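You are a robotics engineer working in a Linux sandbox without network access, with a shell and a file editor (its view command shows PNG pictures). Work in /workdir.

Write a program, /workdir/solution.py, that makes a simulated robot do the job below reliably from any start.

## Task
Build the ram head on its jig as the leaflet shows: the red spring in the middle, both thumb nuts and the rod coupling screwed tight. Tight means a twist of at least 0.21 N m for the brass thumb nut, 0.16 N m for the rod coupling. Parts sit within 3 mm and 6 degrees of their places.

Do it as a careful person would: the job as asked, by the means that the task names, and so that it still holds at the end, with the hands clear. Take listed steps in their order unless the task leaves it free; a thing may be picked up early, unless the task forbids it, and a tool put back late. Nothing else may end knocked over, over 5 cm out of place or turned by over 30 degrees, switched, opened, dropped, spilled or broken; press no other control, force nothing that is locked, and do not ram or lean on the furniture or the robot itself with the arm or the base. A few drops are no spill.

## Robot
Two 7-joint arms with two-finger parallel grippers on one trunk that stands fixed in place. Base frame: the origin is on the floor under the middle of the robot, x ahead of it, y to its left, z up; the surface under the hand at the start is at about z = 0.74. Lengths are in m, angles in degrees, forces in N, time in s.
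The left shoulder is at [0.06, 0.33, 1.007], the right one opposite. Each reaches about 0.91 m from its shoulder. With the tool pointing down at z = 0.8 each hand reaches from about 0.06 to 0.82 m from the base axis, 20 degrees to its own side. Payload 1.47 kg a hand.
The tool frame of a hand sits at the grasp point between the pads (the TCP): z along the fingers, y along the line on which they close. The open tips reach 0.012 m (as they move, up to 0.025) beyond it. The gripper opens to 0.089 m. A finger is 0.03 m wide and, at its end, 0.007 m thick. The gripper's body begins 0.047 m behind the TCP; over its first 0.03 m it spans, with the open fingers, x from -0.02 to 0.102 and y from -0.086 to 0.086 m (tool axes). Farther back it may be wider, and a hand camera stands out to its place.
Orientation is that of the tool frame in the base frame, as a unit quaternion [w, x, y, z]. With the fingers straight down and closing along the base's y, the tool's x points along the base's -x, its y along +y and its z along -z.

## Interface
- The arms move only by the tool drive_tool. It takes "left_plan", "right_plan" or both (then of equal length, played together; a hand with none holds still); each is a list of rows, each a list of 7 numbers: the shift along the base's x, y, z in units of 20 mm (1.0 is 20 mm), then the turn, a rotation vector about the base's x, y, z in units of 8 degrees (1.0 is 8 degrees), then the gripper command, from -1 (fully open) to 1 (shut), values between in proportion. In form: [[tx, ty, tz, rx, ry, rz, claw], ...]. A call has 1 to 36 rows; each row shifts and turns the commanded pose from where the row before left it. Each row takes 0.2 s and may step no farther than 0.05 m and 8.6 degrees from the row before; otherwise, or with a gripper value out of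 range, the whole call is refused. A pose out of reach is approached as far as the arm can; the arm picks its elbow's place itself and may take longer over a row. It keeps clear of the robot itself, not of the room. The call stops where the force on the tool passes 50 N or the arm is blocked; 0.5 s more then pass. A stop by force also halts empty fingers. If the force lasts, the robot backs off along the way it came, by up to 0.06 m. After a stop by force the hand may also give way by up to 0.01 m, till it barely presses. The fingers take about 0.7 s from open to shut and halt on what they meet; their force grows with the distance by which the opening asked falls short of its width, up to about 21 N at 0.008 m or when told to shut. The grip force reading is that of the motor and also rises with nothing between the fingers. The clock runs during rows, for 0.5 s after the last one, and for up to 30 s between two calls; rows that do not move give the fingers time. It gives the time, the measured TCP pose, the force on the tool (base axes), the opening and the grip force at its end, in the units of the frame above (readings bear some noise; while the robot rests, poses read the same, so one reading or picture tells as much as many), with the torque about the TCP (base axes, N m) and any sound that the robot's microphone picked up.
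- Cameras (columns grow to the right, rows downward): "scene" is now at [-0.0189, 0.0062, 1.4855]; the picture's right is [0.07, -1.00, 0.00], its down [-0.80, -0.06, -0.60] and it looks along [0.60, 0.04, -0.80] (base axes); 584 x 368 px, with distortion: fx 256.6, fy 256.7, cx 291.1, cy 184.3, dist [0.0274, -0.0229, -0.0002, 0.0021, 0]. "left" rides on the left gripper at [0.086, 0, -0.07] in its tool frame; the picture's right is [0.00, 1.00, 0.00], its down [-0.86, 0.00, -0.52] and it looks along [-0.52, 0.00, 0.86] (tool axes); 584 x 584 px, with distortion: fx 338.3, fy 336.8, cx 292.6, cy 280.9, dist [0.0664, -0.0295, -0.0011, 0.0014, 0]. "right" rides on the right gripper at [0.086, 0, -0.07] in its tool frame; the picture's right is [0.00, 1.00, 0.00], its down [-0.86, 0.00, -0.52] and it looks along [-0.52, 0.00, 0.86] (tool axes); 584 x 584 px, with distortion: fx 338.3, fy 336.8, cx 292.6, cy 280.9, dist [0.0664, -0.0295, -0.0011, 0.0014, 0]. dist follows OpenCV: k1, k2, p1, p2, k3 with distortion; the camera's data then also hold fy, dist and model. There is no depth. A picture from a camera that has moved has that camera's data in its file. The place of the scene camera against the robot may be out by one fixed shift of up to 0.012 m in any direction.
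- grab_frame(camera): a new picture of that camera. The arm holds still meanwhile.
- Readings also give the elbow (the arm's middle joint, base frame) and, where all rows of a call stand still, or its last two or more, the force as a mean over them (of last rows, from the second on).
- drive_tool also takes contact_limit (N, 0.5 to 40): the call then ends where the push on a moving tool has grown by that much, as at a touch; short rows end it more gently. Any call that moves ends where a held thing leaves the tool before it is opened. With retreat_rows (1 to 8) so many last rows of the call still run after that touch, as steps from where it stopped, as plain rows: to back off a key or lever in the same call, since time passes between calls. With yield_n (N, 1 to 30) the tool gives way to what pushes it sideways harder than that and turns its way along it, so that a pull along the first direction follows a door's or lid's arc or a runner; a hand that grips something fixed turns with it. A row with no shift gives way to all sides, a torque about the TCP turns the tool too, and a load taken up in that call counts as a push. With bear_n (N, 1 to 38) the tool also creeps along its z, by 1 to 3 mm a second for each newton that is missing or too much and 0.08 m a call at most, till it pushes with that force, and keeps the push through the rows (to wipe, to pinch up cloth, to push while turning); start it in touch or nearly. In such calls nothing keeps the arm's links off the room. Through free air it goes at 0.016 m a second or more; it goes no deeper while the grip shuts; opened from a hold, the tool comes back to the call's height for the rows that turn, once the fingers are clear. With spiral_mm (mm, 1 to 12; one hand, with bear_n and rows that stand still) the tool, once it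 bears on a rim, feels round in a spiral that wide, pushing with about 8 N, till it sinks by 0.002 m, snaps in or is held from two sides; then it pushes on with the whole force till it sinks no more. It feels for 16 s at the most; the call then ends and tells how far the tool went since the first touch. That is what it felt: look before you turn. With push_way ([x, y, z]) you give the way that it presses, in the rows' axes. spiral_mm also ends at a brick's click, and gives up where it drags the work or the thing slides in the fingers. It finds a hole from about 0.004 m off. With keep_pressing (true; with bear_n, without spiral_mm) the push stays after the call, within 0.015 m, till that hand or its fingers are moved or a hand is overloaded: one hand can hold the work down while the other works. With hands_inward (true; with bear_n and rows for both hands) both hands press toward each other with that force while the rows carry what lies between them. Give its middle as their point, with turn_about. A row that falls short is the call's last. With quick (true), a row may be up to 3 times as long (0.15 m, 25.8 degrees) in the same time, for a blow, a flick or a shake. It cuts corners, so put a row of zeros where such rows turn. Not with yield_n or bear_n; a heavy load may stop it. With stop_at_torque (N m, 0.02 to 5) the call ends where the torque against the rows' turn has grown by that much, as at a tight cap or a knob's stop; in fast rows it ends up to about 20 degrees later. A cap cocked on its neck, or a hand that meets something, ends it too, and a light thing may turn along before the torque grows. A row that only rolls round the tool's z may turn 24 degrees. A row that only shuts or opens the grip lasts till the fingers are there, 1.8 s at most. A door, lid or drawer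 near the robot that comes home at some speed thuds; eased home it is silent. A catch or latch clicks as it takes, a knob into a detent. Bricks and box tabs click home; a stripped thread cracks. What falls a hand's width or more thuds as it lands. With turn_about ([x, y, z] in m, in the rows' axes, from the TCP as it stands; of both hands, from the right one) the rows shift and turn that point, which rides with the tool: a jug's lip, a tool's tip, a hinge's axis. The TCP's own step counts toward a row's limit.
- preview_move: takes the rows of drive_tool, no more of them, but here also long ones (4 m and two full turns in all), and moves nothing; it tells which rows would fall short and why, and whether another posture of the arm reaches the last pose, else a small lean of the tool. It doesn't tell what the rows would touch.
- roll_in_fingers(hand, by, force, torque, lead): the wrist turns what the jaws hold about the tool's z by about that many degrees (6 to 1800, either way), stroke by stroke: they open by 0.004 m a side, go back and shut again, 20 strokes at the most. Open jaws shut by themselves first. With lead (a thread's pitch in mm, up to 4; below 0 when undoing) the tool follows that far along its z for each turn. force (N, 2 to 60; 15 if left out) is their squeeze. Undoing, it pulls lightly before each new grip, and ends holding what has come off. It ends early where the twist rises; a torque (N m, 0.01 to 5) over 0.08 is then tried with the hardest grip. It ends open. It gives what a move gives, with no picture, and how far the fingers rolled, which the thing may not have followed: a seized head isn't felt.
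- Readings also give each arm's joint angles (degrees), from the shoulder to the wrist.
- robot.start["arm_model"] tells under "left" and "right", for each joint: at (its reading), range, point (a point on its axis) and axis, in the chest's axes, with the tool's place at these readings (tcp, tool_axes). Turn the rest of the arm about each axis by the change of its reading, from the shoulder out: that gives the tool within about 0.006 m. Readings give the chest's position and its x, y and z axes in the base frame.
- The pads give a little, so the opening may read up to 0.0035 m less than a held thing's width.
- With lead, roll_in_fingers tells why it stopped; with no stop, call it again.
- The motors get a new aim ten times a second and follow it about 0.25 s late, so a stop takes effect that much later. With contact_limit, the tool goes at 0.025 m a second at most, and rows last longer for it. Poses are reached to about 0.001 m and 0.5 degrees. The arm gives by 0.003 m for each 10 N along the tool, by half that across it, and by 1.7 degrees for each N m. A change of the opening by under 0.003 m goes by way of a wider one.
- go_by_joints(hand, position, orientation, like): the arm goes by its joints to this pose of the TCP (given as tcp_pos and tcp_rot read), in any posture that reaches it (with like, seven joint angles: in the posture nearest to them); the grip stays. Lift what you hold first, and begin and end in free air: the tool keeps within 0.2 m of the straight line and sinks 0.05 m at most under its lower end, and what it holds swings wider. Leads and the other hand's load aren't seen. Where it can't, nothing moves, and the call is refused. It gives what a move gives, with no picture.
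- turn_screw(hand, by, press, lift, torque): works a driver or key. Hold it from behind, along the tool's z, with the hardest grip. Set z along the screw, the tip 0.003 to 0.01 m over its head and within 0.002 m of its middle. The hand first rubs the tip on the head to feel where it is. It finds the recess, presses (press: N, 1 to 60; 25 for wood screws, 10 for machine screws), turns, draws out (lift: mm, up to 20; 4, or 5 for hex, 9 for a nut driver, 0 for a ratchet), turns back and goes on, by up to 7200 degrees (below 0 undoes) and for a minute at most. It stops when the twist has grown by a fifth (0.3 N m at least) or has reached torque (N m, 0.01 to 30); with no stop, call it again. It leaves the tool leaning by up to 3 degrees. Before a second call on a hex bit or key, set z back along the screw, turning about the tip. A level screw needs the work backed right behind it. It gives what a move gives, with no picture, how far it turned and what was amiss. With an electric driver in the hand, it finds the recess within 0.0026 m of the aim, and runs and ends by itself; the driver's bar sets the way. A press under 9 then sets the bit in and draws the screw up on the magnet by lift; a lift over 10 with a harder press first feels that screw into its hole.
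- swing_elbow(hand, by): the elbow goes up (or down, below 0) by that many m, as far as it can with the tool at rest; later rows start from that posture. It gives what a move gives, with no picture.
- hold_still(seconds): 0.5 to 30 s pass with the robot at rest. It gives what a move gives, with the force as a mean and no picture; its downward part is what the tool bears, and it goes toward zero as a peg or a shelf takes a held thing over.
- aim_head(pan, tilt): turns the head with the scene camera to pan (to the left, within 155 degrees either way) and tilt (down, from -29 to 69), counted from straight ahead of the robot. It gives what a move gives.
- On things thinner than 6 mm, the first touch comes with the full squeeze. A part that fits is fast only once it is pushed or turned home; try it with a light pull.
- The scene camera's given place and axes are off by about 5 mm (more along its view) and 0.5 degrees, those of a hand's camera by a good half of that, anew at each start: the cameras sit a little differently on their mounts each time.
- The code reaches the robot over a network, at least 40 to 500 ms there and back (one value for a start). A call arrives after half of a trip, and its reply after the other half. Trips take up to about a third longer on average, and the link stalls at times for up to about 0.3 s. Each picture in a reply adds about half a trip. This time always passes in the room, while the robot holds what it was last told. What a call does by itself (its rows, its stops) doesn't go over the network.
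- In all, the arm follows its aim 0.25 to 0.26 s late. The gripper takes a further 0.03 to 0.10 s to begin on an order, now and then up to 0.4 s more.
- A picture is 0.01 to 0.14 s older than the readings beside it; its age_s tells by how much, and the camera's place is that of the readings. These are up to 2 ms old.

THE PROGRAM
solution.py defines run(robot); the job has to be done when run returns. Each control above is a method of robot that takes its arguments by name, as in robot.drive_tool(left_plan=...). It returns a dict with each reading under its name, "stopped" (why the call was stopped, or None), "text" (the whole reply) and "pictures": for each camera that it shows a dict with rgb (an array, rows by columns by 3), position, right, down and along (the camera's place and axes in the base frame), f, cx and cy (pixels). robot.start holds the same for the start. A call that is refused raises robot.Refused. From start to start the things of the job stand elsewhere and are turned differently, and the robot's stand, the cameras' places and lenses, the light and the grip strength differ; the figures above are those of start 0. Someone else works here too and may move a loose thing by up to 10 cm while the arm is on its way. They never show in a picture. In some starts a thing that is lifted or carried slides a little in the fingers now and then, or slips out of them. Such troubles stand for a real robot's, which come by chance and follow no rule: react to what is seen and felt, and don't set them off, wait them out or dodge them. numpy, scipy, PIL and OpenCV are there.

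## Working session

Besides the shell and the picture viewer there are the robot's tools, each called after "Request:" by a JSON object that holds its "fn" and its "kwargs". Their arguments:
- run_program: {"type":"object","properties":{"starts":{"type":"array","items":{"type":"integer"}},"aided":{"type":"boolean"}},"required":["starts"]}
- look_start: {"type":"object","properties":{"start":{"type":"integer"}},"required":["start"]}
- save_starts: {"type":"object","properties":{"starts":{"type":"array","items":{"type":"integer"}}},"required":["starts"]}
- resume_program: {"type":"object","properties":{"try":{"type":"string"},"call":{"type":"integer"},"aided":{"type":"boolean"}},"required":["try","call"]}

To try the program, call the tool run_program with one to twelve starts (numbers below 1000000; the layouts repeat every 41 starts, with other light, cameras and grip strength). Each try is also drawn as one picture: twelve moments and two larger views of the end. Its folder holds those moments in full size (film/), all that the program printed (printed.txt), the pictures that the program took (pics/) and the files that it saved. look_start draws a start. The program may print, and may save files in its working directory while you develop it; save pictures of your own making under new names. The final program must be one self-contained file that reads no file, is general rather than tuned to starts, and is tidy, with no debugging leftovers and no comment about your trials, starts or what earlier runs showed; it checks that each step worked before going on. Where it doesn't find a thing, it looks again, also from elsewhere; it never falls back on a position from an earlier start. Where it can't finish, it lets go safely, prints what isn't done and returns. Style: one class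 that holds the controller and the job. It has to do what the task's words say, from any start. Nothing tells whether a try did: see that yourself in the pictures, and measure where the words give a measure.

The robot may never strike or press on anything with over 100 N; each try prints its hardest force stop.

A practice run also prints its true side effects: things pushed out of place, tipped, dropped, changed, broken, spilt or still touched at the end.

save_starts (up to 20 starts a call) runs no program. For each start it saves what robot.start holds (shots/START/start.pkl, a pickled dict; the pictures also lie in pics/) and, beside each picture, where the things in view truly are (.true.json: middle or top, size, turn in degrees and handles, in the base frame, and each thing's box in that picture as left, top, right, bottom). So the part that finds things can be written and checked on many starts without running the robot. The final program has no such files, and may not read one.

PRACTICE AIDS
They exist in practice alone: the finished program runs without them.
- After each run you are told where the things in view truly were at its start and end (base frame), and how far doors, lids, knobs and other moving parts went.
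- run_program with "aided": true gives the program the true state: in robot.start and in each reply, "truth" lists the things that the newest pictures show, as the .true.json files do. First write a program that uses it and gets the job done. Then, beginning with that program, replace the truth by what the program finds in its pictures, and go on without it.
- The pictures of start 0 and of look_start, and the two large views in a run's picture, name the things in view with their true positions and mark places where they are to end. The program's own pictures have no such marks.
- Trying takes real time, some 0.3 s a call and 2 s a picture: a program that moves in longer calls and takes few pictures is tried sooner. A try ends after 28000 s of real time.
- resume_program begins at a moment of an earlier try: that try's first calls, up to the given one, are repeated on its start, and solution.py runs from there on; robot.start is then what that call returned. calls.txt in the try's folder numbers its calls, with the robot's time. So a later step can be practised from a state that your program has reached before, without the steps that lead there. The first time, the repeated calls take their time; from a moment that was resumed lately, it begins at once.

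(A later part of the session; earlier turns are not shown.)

```bash
cd /workdir/dev; cat p4_job.py
```

```text
    # ------------------------------------------------------------------ looking around

    def view_from(self, hand, eye, yaw, tilt):
        """A picture from a place, or from as near to it as the arm reaches."""
        rotation = attitude(yaw, tilt)
        goal = frame(eye - rotation @ self.camera_in_tool[hand][:3, 3], rotation)
        while arm_reach(hand, goal[None])[0][0] < 15 * MM:
            goal[:2, 3] += 10 * MM * unit(SHOULDER[hand][:2] - goal[:2, 3])
        self.engage(hand)
        self.travel(hand, goal, FULL_GAP)
        return self.look(hand)

    def view_jig(self, hand, wrist, tilt, short, level=GUIDE_TOP):
        """A close picture of the jig, aimed at a level above the bench."""
        middle = self.jig[:3, 3]
        yaw = bearing(hand, middle) + SIDE[hand] * (180 + wrist)
        sight = attitude(yaw, tilt) @ [-0.38, 0, 0.925]
        aim = middle + level * UP + short * unit((SHOULDER[hand] - middle) * [1, 1, 0])
        return self.view_from(hand, aim + 0.2 * sight / sight[2], yaw, tilt)

    def hands(self):
        return sorted(SIDE, key=lambda hand: hand != self.hand)

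    def scan(self):
        """Pictures of the whole bench, taken from a little elsewhere each time."""
        dx, dy = 0.04 * np.sin(np.array([2.4, 4.1]) * self.scans)
        self.scans += 1
        return [self.view_from(hand, np.array([x + dx, SIDE[hand] * y + dy, 1.08]), SIDE[hand] * 180, tilt)
                for hand in self.hands() for x, y, tilt in BENCH_VIEWS]

    def survey(self):
        """Find the jig, calibrate the cameras on it, lay out its seats and find the parts."""
        views = self.scan()
        self.learn_mat(views)
        self.jig, self.loose = self.find_jig(views), []
        if self.jig is None:
            raise RuntimeError("the jig was not found")
        views += [self.view_jig(hand, *view) for hand in self.hands() for view in JIG_VIEWS]
        self.calibrate(views)
        for kind in ("punch", "yellow spring"):
            self.accept(self.find_standing(kind, views), 0.4)
        self.calibrate(views, self.loose)
        self.seats = [
            Record(kind=kind, step=step, pose=self.jig @ frame([x, y, end * MM]),
                   ends=self.jig @ frame([x, y, goal * MM]) @ TURNS,
                   entry=(entry - goal) * MM, release=(release - goal) * MM,
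                   lift=max((entry + 22) * MM, STUD_TOP + 15 * MM) - goal * MM,
                   play=SEAT_PLAY, twist=twist, keyed=kind == "back plate", on_jig=True,
                   filled=False, tight=False, patience=PATIENCE)
            for step, (kind, places, end, goal, entry, release, twist) in enumerate(STEPS) for x, y in places]
        self.search(views)

    def search(self, views):
        """Find the loose parts. What the mat doesn't show may be on a seat, or on top of things."""
        self.find_parts(views)
        due = [seat for seat in self.undone() if seat.step == self.undone()[0].step and not seat.filled]
        if due and self.missing(due[0].kind):
            self.inspect(due)
        if any(self.missing(kind) for kind in PARTS):
            views = views + [self.view_jig(self.hand, *place) for place in JIG_VIEWS]
            self.accept([part for kind in PARTS if self.missing(kind) for part in self.find_fallen(kind, views, True)], 0.33)

    def seen_height(self, seat, view):
        """How far above its seat a view shows a part, or None if it shows none there."""
        form = SHAPES[seat.kind]
        floor = seat.pose[2, 3] + max(form.face[2] - 12 * MM, 0.0)
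        travel = (seat.release if seat.twist else 0.0) / 2
        freedoms = self.level_freedoms(1.2 * MM, 0.6 * MM) + [(slide(UP), travel + 4 * MM, MM)]
        pose, score = self.fit(seat.kind, raised(seat.pose, travel), [view], freedoms, floor)
        height = pose[2, 3] - seat.pose[2, 3]
        there = (score > 0.3 and self.colour_share(seat.kind, pose, [view]) > 0.4
                 and apart(pose[:3, 3], seat.pose[:3, 3]) < 2.5 * MM and -4 * MM < height < 2 * travel + 2.8 * MM)
        return height if there else None

    def inspect(self, seats):
        """See which of some seats hold their parts, looking from other sides where in doubt."""
        level = max(seat.pose[2, 3] + SHAPES[seat.kind].height for seat in seats) - self.bench
        for place in [None] + JIG_VIEWS[:3]:
            view = self.view_jig(self.hand, *place, level) if place else self.look(self.hand)
            heights = [self.seen_height(seat, view) for seat in seats]
            for seat, height in zip(seats, heights):
                if height is not None:
                    seat.filled, seat.height = True, height
            seats = [seat for seat, height in zip(seats, heights)
                     if height is None or seat.tight and height > 2.5 * MM]
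            if not seats:
                return True
        for seat in seats:
            seat.filled, seat.tight = seat.filled and seat.tight and seat.height > 2.5 * MM, False
        return False

    def exposed(self):
        """The fitted parts that no later part covers."""
        return [seat for seat in self.fitted if not any(
            other.step > seat.step and apart(other.pose[:3, 3], seat.pose[:3, 3]) < SHAPES[other.kind].radius
            for other in self.fitted)]

    # ------------------------------------------------------------------ handling a part

    def pick(self, part, move):
        """Look closely at a part and take it; returns where it is to end, or None if it has moved."""
        hand, grip = move.hand, move.grip
        self.engage(hand)
        self.travel(hand, raised(move.pick, HOVER), grip.width + grip.play)
        view = self.look(hand)
        pose, score = self.fit_resting(part.kind, part.pose, [view], 12 * MM)
        if score < (0.33 if lies(pose) else 0.25) or self.colour_share(part.kind, pose, [view]) < 0.4:
            self.ghosts.append(part.pose[:3, 3])
            raise RuntimeError(f"the {part.kind} is not where it was seen")
        grasp, part.pose = pose @ inv(part.pose) @ move.pick, pose
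        if apart(grasp[:3, 3], move.pick[:3, 3]) > 4 * MM:
            return None
        for height in (20 * MM, 0.0):
            if self.feel(hand, raised(grasp, height), 6):
                raise RuntimeError(f"the fingers met something beside the {part.kind}")
        self.set_fingers(hand, 0.0)
        if not -3.5 * MM < self.gap(hand) - grip.width < 2.5 * MM:
            self.set_fingers(hand, grip.width + grip.play)
            raise RuntimeError(f"the fingers did not shut on the {part.kind}")
        if part.kind != "back plate":
            pose = grasp @ grip.hold
        # The pads centre the part between them and set it parallel to themselves.
        hold = inv(self.tool(hand)) @ pose
        middle, axis = carry(hold - grip.hold, SHAPES[part.kind].middle), hold[:3, 2]
        hold = nudge(hold, np.r_[-middle[1] * LEFT, (grip.hold[1, 2] - axis[1]) * np.cross(axis, LEFT)],
                     carry(hold, SHAPES[part.kind].middle))
        self.load = Record(kind=part.kind, hand=hand, hold=hold, width=grip.width, gap=self.gap(hand))
        self.loose = [other for other in self.loose if other is not part]
        return move.put @ inv(grasp) @ pose

    def held_pose(self):
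        return self.tool(self.load.hand) @ self.load.hold

    def check_hold(self):
        """Look at the part in the fingers; true if it has slid there, which is then noted."""
        hand, kind = self.load.hand, self.load.kind
        view = self.look(hand)
        across = self.tool(hand)[:3, 1]
        (_, unmoved), (pose, score) = (
            self.fit(kind, self.held_pose(), [view], [(slide(np.cross(UP, across)), along * MM, MM),
                                                      (slide(UP), down * MM, MM), (swivel(across), angle, 0.04)])
            for along, down, angle in ((1.5, 1.5, 0.04), (3, 14, 0.44)))
        slid = score > max(unmoved + 0.08, 0.2)
        if slid:
            self.load.hold = inv(self.tool(hand)) @ pose
        return slid

    def lower(self, end, height, limit):
        """Bring the held part to a height over an end pose; true if a touch came first."""
        held = self.held_pose()
        miss = Rotation.from_matrix(end[:3, :3] @ held[:3, :3].T).as_rotvec()[2]
        change = np.r_[end[:3, 3] + height * UP - held[:3, 3], miss * UP]
        return self.feel(self.load.hand, nudge(self.tool(self.load.hand), change, held[:3, 3]), limit)

    def insert(self, seat, end):
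        """Feel the held part into its hole or onto its stud, deep enough to be let go."""
        hand = self.load.hand

        def height():
            return self.held_pose()[2, 3] - end[2, 3]

        if any(self.lower(end, seat.entry + above * MM, 5) for above in (22, 11)):
            return False
        across = self.tool(hand)[:3, 1]
        for x, y, angle in PROBES:
            if angle and not seat.keyed:
                continue
            aim = nudge(end, np.r_[MM * (x * np.cross(UP, across) + y * across), np.radians(angle) * UP], end[:3, 3])
            self.lower(aim, seat.entry + 3 * MM, 8)
            self.lower(aim, -MM, 4)
            for _ in range(2):
                if seat.release < height() < seat.entry - 5 * MM:
                    self.feel(hand, raised(self.tool(hand), -height() - MM), 8)
            if height() < seat.release:
                return True
        # A punch is held so far from its foot that the spiral would tip it in the fingers.
        if seat.kind != "punch":
            self.lower(end, seat.entry + 3 * MM, 8)
            self.lower(end, -MM, 4)
            self.play(hand, np.zeros((3, 6)), bear_n=7, spiral_mm=4, push_way=[0, 0, -1])
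        return height() < seat.release

    def place(self, target, end):
        """Bring the held part to its end pose on a target and let go, or screw it on."""
        hand, kind = self.load.hand, self.load.kind
        opening = self.load.width + target.play
        self.travel(hand, raised(end, target.lift) @ inv(self.load.hold))
        if self.check_hold():
            tool = end @ inv(self.load.hold)
            if (self.rate(hand, tool[None], target.lift, opening, self.surroundings())[0] == np.inf
                    or target.twist and not fit_to_screw(kind, self.load.hold)):
                raise RuntimeError(f"the {kind} has slid too far in the fingers")
            self.move(hand, self.stance(hand, raised(tool, target.lift)))
        if not target.on_jig:
            if not self.lower(end, 12 * MM, 4):
                self.lower(end, -3 * MM, 3)
            self.loose.append(Record(kind=kind, pose=settled(kind, end, self.bench)))
        elif self.insert(target, end):
            target.filled = True
        else:
            raise RuntimeError(f"the {kind} would not go down at its place")
        tool, self.load = end @ inv(self.load.hold), None
        if target.twist:
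            self.screw(target, hand, tool[2, 3])
        else:
            self.set_fingers(hand, opening)
        self.rise(hand, tool[2, 3] + target.lift)

    def put_away(self):
        """Set the held part down on a free spot, standing if the way it is held allows."""
        kind, terrains = self.load.kind, self.surroundings()
        slants = (0, SHAPES[kind].rock, *SHAPES[kind].fallen, 105)
        for slant, spot in itertools.product(slants, self.free_spots(kind, terrains[0])):
            stop = self.stopover(kind, spot, slant)
            costs = self.rate_placing(self.load.hand, stop, self.load, terrains)[1]
            if costs.min() < 3.0:
                return self.place(stop, stop.ends[costs.argmin()])
        raise RuntimeError(f"there is no place to set the {kind} down")

    # ------------------------------------------------------------------ screwing

    def measure_twist(self, hand, enough):
        """Turn on in small steps with a full grip; returns the highest twist that lasted."""
        opening, axis, twists = self.opening[hand], self.tool(hand)[:3, 2], [0.0, 0.0]
        self.set_fingers(hand, 0.0)
        best = 0.0
        while len(twists) < 24 and best < enough:
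            self.play(hand, [np.r_[0, 0, 0, 1.7 * axis]])
            twists.append(-np.dot(self.readings[f"{hand}_wrist_torque"], axis))
            best = max(best, np.mean(twists[-3:]))
        self.set_fingers(hand, opening)
        return best

    def screw(self, seat, hand, bottom):
        """Run the part between the fingers down its thread, until its twist is measured as tight.

        `bottom` is the height of the TCP when the part is on its seat.
        """
        twists = []
        for _ in range(9):
            stopped = self.command("roll_in_fingers", hand=hand, by=1800, force=60,
                                   lead=THREAD_PITCH_MM, torque=seat.twist + 0.04)
            self.opening[hand] = self.gap(hand)
            if stopped and "twist" not in stopped:
                raise RuntimeError(f"screwing the {seat.kind} was stopped: {stopped}")
            height = self.tool(hand)[2, 3] - bottom
            if stopped or height < 0.5 * MM:
                twists.append(self.measure_twist(hand, seat.twist + 0.035))
                if twists[-1] > seat.twist and height > 3.5 * MM:
                    twists = []
                    self.command("roll_in_fingers", hand=hand, by=-360, force=60, lead=-THREAD_PITCH_MM)
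                elif max(twists) > seat.twist + (0.02 if len(twists) < 3 else 0.0):
                    seat.tight = True
                    return
        raise RuntimeError(f"the {seat.kind} did not come tight")

    def screw_on(self, seat):
        """Go back to a part that sits loosely on its thread, and screw it tight."""
        move = self.plan(seat.pose, seat, self.surroundings(seat))
        if not move:
            raise RuntimeError(f"no grip was found on the loose {seat.kind}")
        hand, above = move.hand, raised(move.put, seat.lift)
        self.engage(hand)
        self.travel(hand, above, move.grip.width + move.grip.play)
        if self.feel(hand, raised(move.put, max(seat.height, 0.0)), 6):
            raise RuntimeError(f"the fingers met something beside the {seat.kind}")
        self.screw(seat, hand, move.put[2, 3])
        self.rise(hand, above[2, 3])

    # ------------------------------------------------------------------ the job

    def undone(self):
        return [seat for seat in self.seats if not seat.filled or seat.twist and not seat.tight]

    def advance(self):
        """Make one move toward filling the next seat, and check it."""
        seat = self.undone()[0]
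        if seat.filled:
            self.screw_on(seat)
        else:
            part, move = self.choose(seat)
            try:
                end = self.pick(part, move)
                if end is not None:
                    self.place(move.target, end)
            except RuntimeError:
                self.failed += [move.pick, move.put]
                raise
        if seat.filled:
            step_done = all(other.step > seat.step for other in self.undone())
            if not self.inspect(self.exposed() if step_done else [seat]):
                raise RuntimeError("a part is not seen on its seat")

    def recover(self):
        """After a setback: set down what is held, and see afresh where everything is."""
        if self.load:
            self.put_away()
        if self.exposed():
            self.inspect(self.exposed())
        self.search(self.scan())

    def withdraw(self):
        """Let go of anything that is still held, and take both hands clear."""
        for action in (self.put_away, *[partial(self.park, hand) for hand in self.hands()]):
            try:
                if self.load or action != self.put_away:
                    action()
            except (RuntimeError, self.robot.Refused) as trouble:
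                print(f"While withdrawing: {trouble}")
            if self.load:
                hand, self.load = self.load.hand, None
                self.set_fingers(hand, self.gap(hand) + PICK_PLAY)

    def build(self):
        """Fill the seats in the leaflet's order, recovering from setbacks as long as it helps."""
        unsure = False
        while self.undone() or not self.seats:
            if self.seats:
                self.undone()[0].patience -= 3 if unsure else 1
            if self.undone()[0].patience < 0 if self.seats else self.scans >= 3:
                break
            try:
                if not self.seats:
                    self.survey()
                elif unsure:
                    self.recover()
                if self.undone():
                    self.advance()
                unsure = False
            except (RuntimeError, self.robot.Refused) as trouble:
                print(f"Setback: {trouble}")
                unsure = True
        self.withdraw()
        left = [f"{seat.kind} ({'not tight' if seat.filled else 'not fitted'})" for seat in self.undone()]
        if not self.seats:
            print("Not done: the jig could not be located, so nothing was built.")
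        else:
            print(f"Not done: {', '.join(left)}." if left else "The ram head is built.")


def run(robot):
    RamHeadBuilder(robot).build()
```

```bash
cd /workdir/dev; sed -n 1,260p p2_vision.py
```

```text
    # ------------------------------------------------------------------ pictures

    @staticmethod
    def camera_pose(picture):
        left, _, right = np.linalg.svd(np.array([picture[k] for k in ("right", "down", "along")]).T)
        return frame(picture["position"], left @ right)

    def look(self, hand):
        self.command("hold_still", seconds=0.5)
        return self.make_view(hand, self.robot.grab_frame(camera=hand)["pictures"][hand], self.gap(hand))

    def make_view(self, hand, picture, gap):
        """Prepare a hand camera's picture: its edges, and where it is not blocked."""
        view = Record(hand=hand, given=self.camera_pose(picture), gap=gap, masks={},
                      focal=np.array([picture["f"], picture.get("fy", picture["f"])]),
                      centre=np.array([picture["cx"], picture["cy"]]),
                      dist=np.array(picture.get("dist", np.zeros(5)), float),
                      rgb=np.array(picture["rgb"], np.uint8))
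        view.tool = view.given @ inv(self.camera_in_tool[hand])
        view.tensor, view.edges = self.edge_field(view.rgb)
        self.mount(view)
        return view

    def mount(self, view):
        """Place a view by its camera's calibration and mask the gripper out of it."""
        view.pose = view.given @ self.mount_error[view.hand]
        view.free = np.ones(view.rgb.shape[:2], np.uint8)
        for box in finger_boxes(view.gap):
            corners = carry(view.tool, list(itertools.product(*box.T)))
            pixels = self.project(view, corners, clip=False)
            cv2.fillConvexPoly(view.free, cv2.convexHull(pixels.astype(np.int32)), 0)
        view.free[int(0.925 * len(view.free)):] = 0
        view.free = cv2.erode(view.free, np.ones((7, 7)), borderValue=0)

    @staticmethod
    def project(view, points, pose=None, clip=True):
        """Pixels of points in the base frame; points far outside the view go to (-1, -1)."""
        pose = (view.pose if pose is None else pose).astype(points.dtype)
        local = (points - pose[:3, 3]) @ pose[:3, :3]
        depth = np.maximum(local[..., 2], 5 * MM)
        x, y = local[..., 0] / depth, local[..., 1] / depth
        wide = x * x + y * y
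        r2 = np.minimum(wide, 2.0)
        k1, k2, p1, p2, k3 = view.dist.tolist()
        radial = 1 + r2 * (k1 + r2 * (k2 + r2 * k3))
        pixels = np.stack([x * radial + 2 * p1 * x * y + p2 * (r2 + 2 * x * x),
                           y * radial + p1 * (r2 + 2 * y * y) + 2 * p2 * x * y], -1)
        pixels *= view.focal
        pixels += view.centre
        if clip:
            pixels[wide >= 2.0] = -1.0
        return pixels

    @staticmethod
    def sample(image, pixels):
        """Image values at any array of pixel positions; zero outside."""
        flat = pixels.reshape(-1, 2)
        padded = np.zeros((len(flat) // 256 + 1, 256, 2), np.float32)
        padded.reshape(-1, 2)[:len(flat)] = flat
        values = cv2.remap(image, padded, None, cv2.INTER_LINEAR)
        values = values.reshape((-1,) + image.shape[2:])[:len(flat)]
        return values.reshape(pixels.shape[:-1] + image.shape[2:])

    @staticmethod
    def edge_field(rgb):
        """The colour gradient's tensor, and its direction (doubled angle) scaled to 1 on edges."""
        smooth = cv2.GaussianBlur(rgb.astype(np.float32), (0, 0), 0.8)
        gx, gy = (cv2.Scharr(smooth, cv2.CV_32F, *d, scale=1 / 32) for d in ((1, 0), (0, 1)))
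        xx, yy, xy, brightness = (cv2.transform(image, np.full((1, 3), 1 / 3))
                                  for image in (gx * gx, gy * gy, gx * gy, smooth))
        peak = cv2.dilate(xx + yy, np.ones((3, 3))) + (1.3 + 0.012 * brightness) ** 2
        return cv2.merge([xx, yy, xy]), cv2.merge([(xx - yy) / peak, 2 * xy / peak])

    @staticmethod
    def tones(view):
        """A picture as logarithms: of red over green, of green, and of blue over green."""
        logs = np.log(cv2.GaussianBlur(view.rgb.astype(np.float32), (0, 0), 1.0) + 6.0)
        return logs - logs[..., 1:2] * np.float32([1, 0, 1])

    def learn_mat(self, views):
        """Take the commonest hue that each camera sees on the bench as the mat's."""
        for hand in SIDE:
            tones = np.concatenate([self.tones(v)[v.free > 0][::7] for v in views if v.hand == hand])
            counts, *bins = np.histogram2d(*tones[:, ::2].T, bins=100, range=[(-1.25, 1.25)] * 2)
            best = np.unravel_index(ndimage.gaussian_filter(counts, 1.5).argmax(), counts.shape)
            hue = [b[i] + 0.0125 for b, i in zip(bins, best)]
            self.mat[hand] = np.median(tones[norm(tones[:, ::2] - hue, axis=1) < 0.06], axis=0)

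    def colour_mask(self, view, colour):
        """Where a view shows a colour, judged against the mat so that a colour cast drops out."""
        if not view.masks:
            red, light, blue = np.moveaxis(self.tones(view) - self.mat[view.hand], -1, 0)
            glare = view.rgb[..., :2].min(2) > 235
            view.masks = {
                "mat": (abs(red) < 0.11) & (abs(blue) < 0.1) & (light > -1.1),
                "yellow": (red > 0.14) & (blue < -0.12) & (red < 0.62 - 0.4 * blue) | glare,
                "red": (red > 0.62 - 0.4 * blue) & (red > 0.65),
                "grey": (red > 0.09) & (red < 0.62) & (blue > -0.08) & (blue < 0.45) | glare}
        return view.masks[colour].view(np.uint8)

    def colour_votes(self, views, points, colour):
        """For each point: how many views show a colour there, and how many see it at all."""
        shown, seen = np.zeros((2,) + points.shape[:-1], np.float32)
        for view in views:
            pixels = self.project(view, points)
            free = self.sample(view.free, pixels)
            shown += self.sample(self.colour_mask(view, colour), pixels) * free
            seen += free
        return shown, seen

    def nearest_views(self, views, point, count):
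        """The views that show a point, those that show it largest first."""
        showing = [v for v in views if self.sample(v.free, self.project(v, point[None]))[0]]
        return sorted(showing, key=lambda v: norm(v.pose[:3, 3] - point))[:count]

    # ------------------------------------------------------------------ fitting shapes

    @staticmethod
    def hidden(form, points, eye):
        """Which points a shape hides from an eye, all in the shape's axes."""
        ray = eye - points
        rise = np.where(abs(ray[:, 2]) < 1e-9, 1e-9, ray[:, 2])
        nearest = -(points[:, :2] * ray[:, :2]).sum(1) / ((ray[:, :2] ** 2).sum(1) + 1e-12)
        covered = np.zeros(len(points), bool)
        for radius, bottom, top in form.body:
            ends = (np.array([[min(bottom + 0.2 * MM, top - 0.2 * MM)], [top - 0.2 * MM]])
                    - points[:, 2]) / rise
            start, end = np.maximum(ends.min(0), 0.0), np.minimum(ends.max(0), 1.0)
            closest = points[:, :2] + np.clip(nearest, start, end)[:, None] * ray[:, :2]
            covered |= (start < end) & (np.hypot(*closest.T) < radius - 0.2 * MM)
        return covered

    def outline(self, kind, pose, view, floor=0.0):
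        """The edges that a shape shows above a floor: points in its axes, image normals, weights."""
        form = SHAPES[kind]
        eye = carry(inv(pose), view.pose[:3, 3])
        circles = [(0.0, 0.0, r, z, 1.0 if (z == form.face[2] if eye[2] > 0 else z == bottom) else 0.4)
                   for r, bottom, top in form.body for z in (bottom, top)]
        circles += [(x, y, r, form.face[2] if eye[2] > 0 else 0.0, 1.0) for x, y, r in form.holes]
        pieces = []
        for x, y, r, z, weight in circles:
            angle = np.linspace(0, 2 * np.pi, int(np.clip(r / MM * 3.5, 16, 60)), endpoint=False)
            cos, sin, one = np.cos(angle), np.sin(angle), np.ones_like(angle)
            pieces.append(np.array([x + r * cos, y + r * sin, z * one, -sin, cos, 0 * one, weight * one]).T)
        off_axis = np.hypot(*eye[:2])
        for (r, bottom, top), side in itertools.product(form.body, (1, -1)):
            angle = np.arctan2(eye[1], eye[0]) + side * np.arccos(min(r / off_axis, 1.0))
            flank = [r * np.cos(angle), r * np.sin(angle), 0, 0, 0, 1, 0.7 * off_axis / norm(eye)]
            pieces.append(flank + np.arange(bottom + MM, top - 0.5 * MM, 2 * MM)[:, None] * np.eye(7)[2])
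        table = np.concatenate(pieces)
        table = table[~self.hidden(form, table[:, :3], eye) & (carry(pose, table[:, :3])[:, 2] > floor)]
        pixels = self.project(view, carry(pose, table[:, :3]))
        along = self.project(view, carry(pose, table[:, :3] + 0.1 * MM * table[:, 3:6])) - pixels
        seen = self.sample(view.free, pixels) > 0
        normals = unit(along[:, ::-1] * [1, -1] + 1e-12)
        return Record(points=table[seen, :3], normals=normals[seen], weights=table[seen, 6], colour=form.colour,
                      share=table[seen, 6].sum() / (table[:, 6].sum() + 1e-9),
                      patches=self.side_patches(form, eye) if lies(pose) else None)

    @staticmethod
    def side_patches(form, eye):
        """Points inside a shape as an eye sees it from the side, and as many just outside it."""
        aside = unit(np.cross(UP, eye))
        heights = np.linspace(2 * MM, form.height - 2 * MM, 12)
        radii = form.body[np.searchsorted(form.body[:, 2], heights), 0]
        return np.array([heights[:, None] * UP + offsets[:, None] * aside for offsets
                         in (0.6 * radii, -0.6 * radii, radii + 3 * MM, -radii - 3 * MM)]).reshape(-1, 3)

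    def agreement(self, view, line, poses):
        """How well an outline lies on the picture's edges at each of some poses; about 1 is best.

        A lying part's flanks mirror the mat and show hardly any edge, so its colour counts too.
        """
        def shown(image, points):
            points = points @ np.swapaxes(poses[:, :3, :3], 1, 2) + poses[:, None, :3, 3]
            return self.sample(image, self.project(view, points.astype(np.float32))).reshape(len(poses), -1)

        nx, ny = line.normals.T
        wanted = np.c_[nx * nx - ny * ny, 2 * nx * ny] * line.weights[:, None]
        score = shown(view.edges, line.points) @ wanted.ravel() / max(line.weights.sum(), 1e-9)
        if line.patches is not None:
            inside, outside = np.split(shown(self.colour_mask(view, line.colour), line.patches), 2, axis=1)
            score += 0.4 * (inside.mean(1) - outside.mean(1))
        return score

    def edge_points(self, view, line, pose, reach):
        """The picture's nearest edge along each normal of an outline, with a weight for it."""
        pixels = self.project(view, carry(pose, line.points))
        offsets = np.linspace(-reach, reach, int(8 * reach) + 1)
        tensor = self.sample(view.tensor, pixels[:, None] + line.normals[:, None] * offsets[:, None])
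        nx, ny = line.normals.T[..., None]
        energy = tensor[..., 0] * nx * nx + tensor[..., 1] * ny * ny + 2 * tensor[..., 2] * nx * ny
        strength = ndimage.gaussian_filter1d(np.sqrt(np.maximum(energy, 0.0)), 2.0, axis=1)
        peaks = (strength[:, 1:-1] >= strength[:, :-2]) & (strength[:, 1:-1] > strength[:, 2:])
        merit = peaks * strength[:, 1:-1] * np.exp(-0.5 * (offsets[1:-1] / (0.6 * reach)) ** 2)
        best = merit.argmax(1) + 1
        before, top, after = (strength[np.arange(len(best)), best + i] for i in (-1, 0, 1))
        fraction = np.clip(0.5 * (after - before) / np.maximum(2 * top - before - after, 1e-6), -1, 1)
        offset = offsets[best] + fraction * (offsets[1] - offsets[0])
        weight = line.weights * (top / (top + 3.0)) ** 2 * (merit.max(1) > 0)
        return pixels + line.normals * offset[:, None], weight

    def fit(self, kind, pose, views, freedoms, floor=0.0):
        """Lay a shape on the edges in some views; returns its pose and the agreement.

        Each freedom is (twist, range, step): the range is searched in such steps, and it
        also tells how far the given pose is trusted. Turns are about the grip band.
        """
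        middle = SHAPES[kind].middle
        pivot = carry(pose, middle)
        basis = np.array([twist for twist, _, _ in freedoms])
        ranges = np.array([span for _, span, _ in freedoms])
        views = [v for v in views if self.outline(kind, pose, v, floor).share > 0.4]
        if not views:
            return pose, 0.0

        def lines_at(amounts):
            return [self.outline(kind, nudge(pose, amounts @ basis, pivot), v, floor) for v in views]

        def scores(amounts, lines):
            twists = amounts @ basis
            poses = np.tile(np.eye(4), (len(twists), 1, 1))
            rotations = turn(twists[:, 3:])
            poses[:, :3, :3] = rotations @ pose[:3, :3]
            poses[:, :3, 3] = pivot + twists[:, :3] + rotations @ (pose[:3, 3] - pivot)
            return np.mean([self.agreement(v, line, poses) for v, line in zip(views, lines)], 0)

        grid = np.array(list(itertools.product(*[
            np.arange(-int(span / step), int(span / step) + 1) * step for _, span, step in freedoms])))
        merit = scores(grid, lines_at(0 * ranges)) - 0.02 * norm(grid / ranges, axis=1)
        spread = np.r_[ranges / 2, SIZE_DOUBT]
        state = np.r_[grid[merit.argmax()], 0.0] / spread

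        def placed(trial):
            """The shape's pose, with its size changed by the last of the amounts."""
            *amounts, swell = trial * spread
            sizing = frame(-swell * middle, (1 + swell) * np.eye(3))
            return nudge(pose, amounts @ basis, pivot) @ sizing

        for reach in (3.0, 2.0, 1.5):
            lines = lines_at((state * spread)[:-1])
            found = [self.edge_points(v, line, placed(state), reach) for v, line in zip(views, lines)]
            misfit, *moved = (np.concatenate([
                ((self.project(v, carry(placed(trial), line.points)) - pixels) * line.normals).sum(1)
                for v, line, (pixels, _) in zip(views, lines, found)])
                for trial in [state, *(state + 0.01 * np.eye(len(state)))])
            slopes, step = (moved - misfit) / 0.01, 0 * state
            trust = np.concatenate([EDGE_TRUST * weight / (line.weights.sum() + 1e-9)
                                    for line, (_, weight) in zip(lines, found)])
            for _ in range(6):
                pull = slopes * trust / (1 + ((misfit + step @ slopes) / 0.6) ** 2)
                step = -np.linalg.solve(pull @ slopes.T + np.eye(len(state)), pull @ misfit + state)
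            state = state + step
        amounts = (state * spread)[:-1]
        score = np.mean([self.agreement(v, line, placed(state)[None])[0]
                         for v, line in zip(views, lines_at(amounts))])
        if score < merit.max() - 0.03:
            amounts, score = grid[merit.argmax()], merit.max()
        return nudge(pose, amounts @ basis, pivot), float(score)
```

```bash
cd /workdir/dev; sed -n 260,500p p2_vision.py; cat dbg.py
```

```text
    @staticmethod
    def level_freedoms(span, step=MM):
        return [(slide(AHEAD), span, step), (slide(LEFT), span, step)]

    def fit_resting(self, kind, pose, views, span):
        """Fit a part that rests on something, at the height that it has."""
        freedoms = self.level_freedoms(span)
        if kind == "back plate" or lies(pose):
            freedoms.append((swivel(UP), 0.2 if lies(pose) else 0.12, 0.04))
        return self.fit(kind, pose, views, freedoms)

    def colour_share(self, kind, pose, views):
        """The share of a shape's face (its side, if it lies) that shows the shape's colour."""
        form = SHAPES[kind]
        if lies(pose):
            points = np.linspace(2 * MM, form.face[2] - 2 * MM, 16)[:, None] * UP
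        else:
            angle = np.linspace(0, 2 * np.pi, 16, endpoint=False)
            points = np.c_[0.77 * form.face[0] * np.c_[np.cos(angle), np.sin(angle)],
                           np.full(16, form.face[2 if lean(pose) < 45 else 1])]
        shown, seen = self.colour_votes(views, carry(pose, points), form.colour)
        return shown.sum() / max(seen.sum(), 1.0)

    # ------------------------------------------------------------------ the jig and the cameras

    @staticmethod
    def grid(step, z):
        x, y = np.meshgrid(np.arange(*AREA[:2], step), np.arange(*AREA[2:], step), indexing="ij")
        return np.dstack([x, y, np.full_like(x, z)]).astype(np.float32)

    def ring_map(self, views, z, radii, step):
        """How well the views show level rings with these radii round each point at height z."""
        points = self.grid(step, z)
        total, count = np.zeros((2,) + points.shape[:2], np.float32)
        half = int(max(radii) / step) + 2
        dx, dy = np.mgrid[-half:half + 1, -half:half + 1].astype(np.float32) * step
        ring = sum(np.maximum(1 - abs(np.hypot(dx, dy) - r) / step, 0) for r in radii)
        ring, twice = ring / ring.sum(), 2 * np.arctan2(dx, dy)
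        for view in views:
            near = [np.flatnonzero(abs(axis - centre) < 1.1 * (view.pose[2, 3] - z)) for axis, centre
                    in ((points[:, 0, 0], view.pose[0, 3]), (points[0, :, 1], view.pose[1, 3]))]
            window = np.s_[near[0][0]:near[0][-1] + 1, near[1][0]:near[1][-1] + 1]
            pixels = self.project(view, points[window])
            free = self.sample(view.free, pixels).astype(np.float32)
            edges = self.edge_field(self.sample(view.rgb, pixels))[1]
            along, across, seen = (
                cv2.filter2D(image * free, -1, kernel, borderType=cv2.BORDER_CONSTANT) for image, kernel
                in ((edges[..., 0], ring * np.cos(twice)), (edges[..., 1], ring * np.sin(twice)), (1, ring)))
            total[window] += (along + across) * (seen > 0.6)
            count[window] += seen * (seen > 0.6)
        return points, total / (count + 0.1)

    def find_jig(self, views):
        """The rough pose of the jig, from the view that shows its seven holes best."""
        best, pose, step = 0.35, None, 2 * MM
        for view in views:
            points, rings = self.ring_map([view], BENCH_Z + GUIDE_TOP, [HOLE_RADIUS], step)
            rings = cv2.dilate(rings, disc(1))
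            for yaw in np.arange(-30, 30, 4):
                shifts = np.rint(np.array(HOLES) @ spin(yaw)[:2, :2].T / step).astype(int)
                score = np.mean([np.roll(rings, -shift, (0, 1)) for shift in shifts], 0)
                if score.max() > best:
                    best = score.max()
                    pose = frame([*points.reshape(-1, 3)[score.argmax(), :2], BENCH_Z]) @ spin(yaw)
        return pose

    def sight(self, kind, pose, view):
        """The pixel at which a view shows the middle of a shape's face, if it shows it well."""
        if self.outline(kind, pose, view).share < 0.9:
            return None
        pose, score = self.fit(kind, pose, [view], self.level_freedoms(3 * MM))
        return self.project(view, carry(pose, [SHAPES[kind].face[2] * UP]))[0] if score > 0.4 else None

    def calibrate(self, views, parts=()):
        """Solve for the jig's pose and both cameras' mounting errors.

        The jig's holes have known places on it; standing parts tie the views together.
        """
        sights = []
        for view in views:
            guide, score = self.fit("guide", self.jig, [view], self.level_freedoms(14 * MM)
                                    + [(swivel(UP), 0.06, 0.03)])
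            marks = [("hole", guide @ frame([x, y, 0.0]) if score > 0.3 else None) for x, y in HOLES]
            marks += [(part.kind, part.pose) for part in parts]
            seen = {i: self.sight(kind, pose, view) for i, (kind, pose) in enumerate(marks)
                    if pose is not None and norm(pose[:3, 3] - view.pose[:3, 3]) < 0.45}
            seen = {i: pixel for i, pixel in seen.items() if pixel is not None}
            if seen:
                sights.append((view, list(seen), np.array(list(seen.values()))))
        if any(sum(view.hand == hand and min(marks) < len(HOLES) for view, marks, _ in sights) < 3
               for hand in SIDE):
            raise RuntimeError("the jig is seen too badly to calibrate the cameras")
        first = frame([*self.jig[:2, 3], BENCH_Z], self.jig[:3, :3])
        holes = np.c_[HOLES, np.full(len(HOLES), SHAPES["hole"].height)]
        faces = np.array([[*part.pose[:2, 3], BENCH_Z + SHAPES[part.kind].face[2]] for part in parts])
        spread = np.r_[0.05, 0.05, 0.3 * MM, 0.2, ([4 * MM] * 3 + [0.006] * 3) * 2,
                       [0.05, 0.05, 0.3 * MM] * len(parts)]

        def unpack(trial):
            v = trial * spread
            errors = {hand: frame(e[:3], turn(e[3:])) for hand, e in zip(SIDE, v[4:16].reshape(2, 6))}
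            jig = nudge(first, np.r_[v[:3], v[3] * UP], first[:3, 3])
            return jig, errors, np.r_[carry(jig, holes), faces.reshape(-1, 3) + v[16:].reshape(-1, 3)]

        def misfit(trial):
            _, errors, points = unpack(trial)
            return np.concatenate([0.4 * trial] + [
                (self.project(view, points[marks], view.given @ errors[view.hand]) - pixels).ravel()
                for view, marks, pixels in sights])

        solved = least_squares(misfit, np.zeros(len(spread)), loss="soft_l1", f_scale=0.6, max_nfev=40)
        self.jig, self.mount_error, _ = unpack(solved.x)
        for view in views:
            self.mount(view)

        def studs_seen(jig):
            poses = [jig @ frame([x, y, 0.0]) for x, y in STUDS]
            return sum(self.agreement(v, self.outline("stud", pose, v), pose[None])[0]
                       for pose in poses for v in views)

        self.jig = max((self.jig @ spin(angle) for angle in (0, 60, -60)), key=studs_seen)
        self.bench = self.jig[2, 3]

    # ------------------------------------------------------------------ finding the parts

    def plate_turn(self, pose, views):
        """The back plate's pose, turned so that its two holes lie where the views show them."""
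        def score(candidate):
            return sum(self.agreement(v, self.outline("back plate", candidate, v), candidate[None])[0]
                       for v in views)

        return max((pose @ spin(angle) for angle in np.arange(0, 180, 1.5)), key=score)

    def settle(self, kind, pose, views):
        """A candidate part fitted to some views; it may prove to be propped up on something.

        Its score lets each view be out by a millimetre or so.
        """
        pose, score = self.fit_resting(kind, pose, views, 3 * MM)
        freedoms = self.level_freedoms(3 * MM, 1.5 * MM) + [(slide(UP), 6 * MM, 2 * MM)]
        freedoms += [(swivel(pose[:3, 1]), 0.32, 0.08)] * int(lies(pose))
        propped, better = self.fit(kind, pose, views, freedoms)
        before, after = (carry(option, part_points(kind))[:, 2] for option in (pose, propped))
        if len(views) > 1 and better > score + 0.07 and abs(after - before).max() > 2.5 * MM:
            pose = raised(propped, max(self.bench - after.min(), 0.0))
        shifted = np.array([frame([x, y, 0.0]) @ pose for x, y in itertools.product(np.arange(-2, 3) * 0.7 * MM, repeat=2)])
        score = np.mean([self.agreement(v, self.outline(kind, pose, v), shifted).max() for v in views])
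        return Record(kind=kind, pose=pose, score=float(score))

    def find_standing(self, kind, views):
        """Candidates for parts of a kind that stand on the bench, by the rings on their tops."""
        form = SHAPES[kind]
        radius, _, top = form.face
        radii = [radius] + [r for _, y, r in form.holes if y == 0]
        points, score = self.ring_map(views, self.bench + top + MM, radii, max(1.25 * MM, radius / 30))
        peaks = np.argwhere((score > 0.2) & (score == cv2.dilate(score, disc(4))))
        found = []
        for i, j in sorted(peaks, key=lambda p: -score[tuple(p)])[:50]:
            pose = frame([*points[i, j, :2], self.bench])
            near = self.nearest_views(views, points[i, j], 4)
            if (apart(points[i, j], self.jig[:3, 3]) < GUIDE_RADIUS or not self.on_mat[self.cells(points[i, j])]
                    or self.colour_share(kind, pose, near) < 0.55):
                continue
            if kind == "back plate":
                pose = self.plate_turn(self.fit_resting(kind, pose, near, 4 * MM)[0], near[:3])
            found.append(self.settle(kind, pose, near))
            if kind == "thumb nut":
                flipped = self.settle(kind, resting(kind, *points[i, j, :2], self.bench, 180), near)
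                found[-1] = flipped if flipped.score > found[-1].score + 0.1 else found[-1]
            if len(found) >= self.missing(kind) + 5:
                break
        return found

    def find_fallen(self, kind, views, on_top):
        """Candidates for parts in any attitude: where the mat is covered, or on top of things."""
        points = self.grid(2 * MM, self.bench + SHAPES[kind].width / 2)
        floors = self.terrain()[::2, ::2]
        if on_top:
            suspect = floors > self.bench + MM
        else:
            shown, seen = self.colour_votes(views, points, "mat")
            suspect = (shown < 0.45 * seen) & (floors < self.bench + MM)
        suspect &= self.on_mat[::2, ::2]
        suspect = cv2.morphologyEx(suspect.view(np.uint8), cv2.MORPH_OPEN, disc(2)) > 0
        tiles = [np.s_[i:i + 20, j:j + 20] for i in range(0, len(points), 20) for j in range(0, len(points[0]), 20)]
        attitudes = [(slant, heading) for slant in (0, *SHAPES[kind].fallen)
                     for heading in (np.arange(0, 360, 7.5) if slant % 180 else [0])]
        found = []
        for tile in sorted(tiles, key=lambda t: -suspect[t].sum())[:70]:
            if suspect[tile].sum() < 12:
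                break
            floor = np.sort(floors[tile][suspect[tile]])[suspect[tile].sum() // 2]
            spots = points[tile][suspect[tile] & (floors[tile] == floor)][:, :2]
            near = self.nearest_views(views, np.r_[spots.mean(0), floor], 3)
            for slant, heading in attitudes if near else ():
                pose = resting(kind, *spots.mean(0), floor, slant, heading)
                poses = np.tile(pose, (len(spots), 1, 1))
                poses[:, :2, 3] += spots - spots.mean(0)
                scores = np.mean([self.agreement(v, self.outline(kind, pose, v), poses) for v in near], 0)
                found.append((scores.max(), poses[scores.argmax()], near))
        found = [(pose, near) for _, pose, near in sorted(found, key=lambda f: -f[0])[:200]
                 if self.colour_share(kind, pose, near) > 0.5]
        return [self.settle(kind, pose, near) for pose, near in found[:10 + 5 * self.missing(kind)]]

    def missing(self, kind):
        return SHAPES[kind].count - sum(part.kind == kind for part in self.loose + self.fitted)

    def accept(self, candidates, least):
        """Add the best candidates to the loose parts, as many as are missing and as have room."""
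        def core(part):
            form = SHAPES[part.kind]
            return carry(part.pose, np.linspace(0.15, 0.85, 5)[:, None] * form.height * UP)[:, :2]

        for part in sorted(candidates, key=lambda c: -c.score):
            crowded = any(norm(core(part)[:, None] - core(other), axis=2).min()
                          < 0.7 * (SHAPES[part.kind].radius + SHAPES[other.kind].radius)
                          and abs(part.pose[2, 3] - other.pose[2, 3]) < 0.04 for other in self.loose)
            disproved = part.score < 0.52 and any(apart(part.pose[:3, 3], g) < 0.04 for g in self.ghosts)
            if part.score > least and self.missing(part.kind) > 0 and not (crowded or disproved):
                self.loose.append(part)

    def find_parts(self, views):
        """List the loose parts afresh, and map the bench round them."""
        self.loose = []
        self.on_mat[:] = True
        if self.missing("back plate"):
            self.accept(self.find_standing("back plate", views), 0.3)
        self.map_bench(views)
        small = [kind for kind in PARTS if kind != "back plate"]
        found = [part for kind in small if self.missing(kind) for part in self.find_standing(kind, views)]
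        self.accept(found, 0.55)
        found += [part for kind in small if self.missing(kind) for part in self.find_fallen(kind, views, False)]
        self.accept(found, 0.36)


import pickle, time, traceback, builtins
np.set_printoptions(suppress=True, precision=4, linewidth=250)


FORCE = {'punch': 1, 'red spring': 1, 'yellow spring': 1, 'sleeve': 1, 'back plate': 1, 'thumb nut': 2, 'coupling': 1}


class Dbg(RamHeadBuilder):
    def __init__(self, robot):
        super().__init__(robot)
        self.f = open('log.txt', 'w'); self.n = 0; self.truth = []; self.T0 = time.time(); self.cpu = time.process_time()
        self.drops = dict(FORCE); self.rng = np.random.default_rng(int(abs(sum(robot.start['right_tcp_pos'])) * 1e4) + int(robot.start['pictures']['right']['rgb'].sum() % 100000))

    def log(self, *a):
        builtins.print('%4d %6.1f' % (self.n, self.readings['t']), *a, file=self.f, flush=True)

    def command(self, control, **kw):
        self.n += 1
        try:
            return super().command(control, **kw)
        finally:
            r = self.readings
            h = kw.get('hand') or ('left' if 'left_plan' in kw else 'right' if 'right_plan' in kw else None)
            if h:
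                o = {k: v for k, v in kw.items() if not k.endswith('plan') and k != 'hand'}
                foot = '' if not self.load else 'foot %s' % np.round((self.held_pose()[:3, 3] - self.jig[:3, 3]) * 1000, 1)
                self.log('    .', control[:5], h, len(kw.get(h + '_plan', [])), o or '', self.stance(h)[:3], np.round(self.stance(h)[3:], 1), foot, 'gap', r[h + '_finger_gap'], 'F', r[h + '_force'],
                         'J', [round(a) for a in r[h + '_joint angles']], 'E', np.round(r[h + '_elbow'], 2), 'STOP ' + r['stopped'][:110] if r['stopped'] else '', r.get('fingers rolled', ''),
                         *[(k, v) for k, v in r.items() if 'sound' in k or 'heard' in k])

    def look(self, hand):
        self.command("hold_still", seconds=0.5)
        r = self.robot.grab_frame(camera=hand); self.n += 1
        self.truth = r.get('truth', [])
        if isinstance(self.truth, dict): self.truth = self.truth.get('things', [])
        v = self.make_view(hand, r["pictures"][hand], self.gap(hand)); v.n = self.n; v.truth = self.truth
        self.log('  look', hand, 'gap', self.gap(hand))
        return v

    def true(self, kind, pose):
        c = carry(pose, SHAPES[kind].height / 2 * UP)
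        if not self.truth: return ''
        n = min(self.truth, key=lambda a: norm(np.array(a['centre']) - c))
        return 'TRUE %s err %s tilt %s' % (n['name'], np.round((c - n['centre']) * 1000, 1), n.get('tilt'))

    def fit(self, kind, pose, views, freedoms, floor=0.0):
        self.prev = getattr(self, 'last', None)
        self.last = super().fit(kind, pose, views, freedoms, floor) + (pose, views)
        return self.last[:2]

    def note(self, tag, kind, **more):
        pose, score, before, views = self.last
        with open('notes.pkl', 'ab') as f:
            pickle.dump(dict(tag=tag, kind=kind, pose=pose, score=score, before=before, n=views[0].n, hand=views[0].hand, gap=views[0].gap, truth=self.truth, **more), f)
        return pose, score, before, views

    def fit_resting(self, kind, pose, views, span):
        out = super().fit_resting(kind, pose, views, span)
        if span > 10 * MM:
            self.note('hover', kind)
            self.log('  HOVER', kind, 'score %.2f col %.2f' % (out[1], self.colour_share(kind, out[0], views)), 'shift', np.round((out[0] - pose)[:3, 3] * 1000, 1), self.true(kind, out[0]))
        return out

    def check_hold(self):
        kind, hand = self.load.kind, self.load.hand
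        out = super().check_hold()
        pose, score, before, views = self.note('hold', kind)
        T = self.tool(hand); R = T[:3, :3]
        d = R.T @ (carry(pose, SHAPES[kind].middle) - carry(before, SHAPES[kind].middle)) * 1000
        a = R.T @ Rotation.from_matrix(pose[:3, :3] @ before[:3, :3].T).as_rotvec(degrees=True)
        self.log('  HOLD', kind, 'score %.2f/%.2f' % (self.prev[1], score), 'd', d.round(1), 'a %.1f' % a[1], 'SLID' if out else '', 'prior', self.true(kind, before), *(['fit', self.true(kind, pose)] if out else []))
        return out

    def seen_height(self, seat, view):
        out = super().seen_height(seat, view)
        pose, score, before, views = self.note('seat', seat.kind, seat=seat.pose)
        self.log('  SEEN', seat.kind, 'score %.2f col %.2f' % (score, self.colour_share(seat.kind, pose, [view])), 'd', np.round((pose - seat.pose)[:3, 3] * 1000, 1), 'NONE' if out is None else '', self.true(seat.kind, seat.pose))
        return out

    def look_all(self, views):
        seen = {}
        for v in views:
            for a in getattr(v, 'truth', []):
                if a.get('tilt') or apart(a['centre'], self.jig[:3, 3]) < 0.12 and a['centre'][2] > 0.755: seen[a['name'], round(a['centre'][0], 2), round(a['centre'][1], 2)] = a
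        for a in seen.values():
            if a.get('tilt', 0) > 5: self.log('   ODDTRUE', a['name'], a['centre'], 'tilt', a.get('tilt'))

    def accept(self, candidates, least):
        n = len(self.loose); super().accept(candidates, least)
        rest = sorted((c for c in candidates if not any(c is p or (apart(c.pose[:3, 3], p.pose[:3, 3]) < 0.008 and lean(p.pose) < 1 and lean(c.pose) < 1) for p in self.loose)), key=lambda c: -c.score)
        if least < 0.4 and candidates: self.log('   cands', least, 'took', [(p.kind[:5], round(p.score, 2), round(lean(p.pose))) for p in self.loose[n:]], 'left', [(c.kind[:5], round(c.score, 2), round(lean(c.pose)), carry(c.pose, SHAPES[c.kind].height / 2 * UP).round(3).tolist()) for c in rest[:5]])

    def place(self, target, end):
        hand, kind = self.load.hand, self.load.kind
        if FORCE and target.on_jig and self.drops.get(kind, 0) > 0 and self.rng.random() < (0.3 if kind == 'punch' else 0.45 if kind == 'yellow spring' else 1):
            self.drops[kind] -= 1
            part = self.rng.choice([0.0, self.rng.uniform(0, 0.5), self.rng.uniform(0.5, 1.0)], p=[0.35, 0.35, 0.3])
            a, b = self.stance(hand), self.stance(hand, raised(end, target.lift) @ inv(self.load.hold))
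            mid = a + part * (b - a); mid[2] = max(mid[2], a[2] + 0.075)
            if apart(mid, self.jig[:3, 3]) < 0.13: mid[2] = b[2]
            if part > 0:
                self.travel(hand, frame(mid[:3], attitude(*mid[3:])))
            else:
                self.rise(hand, mid[2])
            self.log('FORCED DROP', kind, 'part %.2f' % part, 'foot', self.held_pose()[:3, 3])
            step = np.r_[0.2 * unit((b - a)[:3] * [1, 1, 0]) * self.rng.uniform(0.03, 0.15), 0, 0, 0] * (part > 0 and apart(mid, self.jig[:3, 3]) > 0.16)
            self.opening[hand] = self.load.width + 0.005
            self.play(hand, [step, step, 0 * step])
            self.set_fingers(hand, 0.0)
        super().place(target, end)

    def search(self, views):
        T = time.time()
        super().search(views)
        self.look_all(views)
        self.log('PARTS %.0fs jig' % (time.time() - T), self.jig[:3, 3], 'yaw %.2f' % np.degrees(self.jig[1, 0]), 'missing', {k: self.missing(k) for k in PARTS if self.missing(k)}, 'views', [v.n for v in views])
        for p in self.loose: self.log('   part' if lean(p.pose) < 1 and p.score > 0.4 else '   ODD', p.kind, p.pose[:3, 3], 'lean %.0f score %.2f' % (lean(p.pose), p.score))
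        self.dump()

    def dump(self):
        st = {k: getattr(self, k) for k in ('camera_in_tool', 'mount_error', 'opening', 'mat', 'jig', 'bench', 'loose', 'seats', 'failed', 'load', 'hand', 'scans', 'ghosts')}
        st['readings'] = {k: v for k, v in self.readings.items() if k != 'pictures'}
        with open('states.pkl', 'ab') as f: pickle.dump((self.n, st), f)
        if getattr(self, 'saved', None) is not self.relief:
            self.saved = self.relief; np.savez_compressed('map_%04d.npz' % self.n, relief=self.relief, on_mat=self.on_mat)

    def choose(self, seat):
        self.dump(); T = time.time()
        part, m = super().choose(seat)
        mid = carry(m.grip.hold, SHAPES[part.kind].middle) * 1000
        a, b = self.stance(m.hand, m.pick), self.stance(m.hand, m.put)
        self.log('MOVE %s #%d %s %s cost %.1f from %s yaw %.0f tilt %.0f to %s yaw %.0f tilt %.0f across %.0f depth %.1f (%.0fs, real %.0f)' % (part.kind, [s is seat for s in self.seats].index(True), m.hand, 'SEAT' if m.target.on_jig else 'stop %.0f>%.0f w%.0f p%.0f' % (lean(part.pose), lean(m.target.ends[0]), m.grip.width * 1000, m.grip.play * 1000), m.cost, a[:3].round(3), a[3], a[4], b[:3].round(3), b[3], b[4], mid[0], tip_depth(m.grip.width) * 1000 - mid[2], time.time() - T, time.time() - self.T0))
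        return part, m

    def insert(self, seat, end):
        n = self.n; out = super().insert(seat, end)
        self.log('  INSERT', seat.kind, out, 'calls', self.n - n, 'rest', np.round((self.held_pose() - end)[:3, 3] * 1000, 1))
        return out

    def measure_twist(self, hand, enough):
        out = super().measure_twist(hand, enough); self.log('  TWIST %.3f' % out); return out


def run(robot):
    global print
    b = Dbg(robot)
    def print(*a):
        b.log('PRINT', *a); builtins.print('%d' % b.n, *a)
    try:
        b.build()
    except Exception:
        print(traceback.format_exc())
    b.log('END real %.0f' % (time.time() - b.T0))
```

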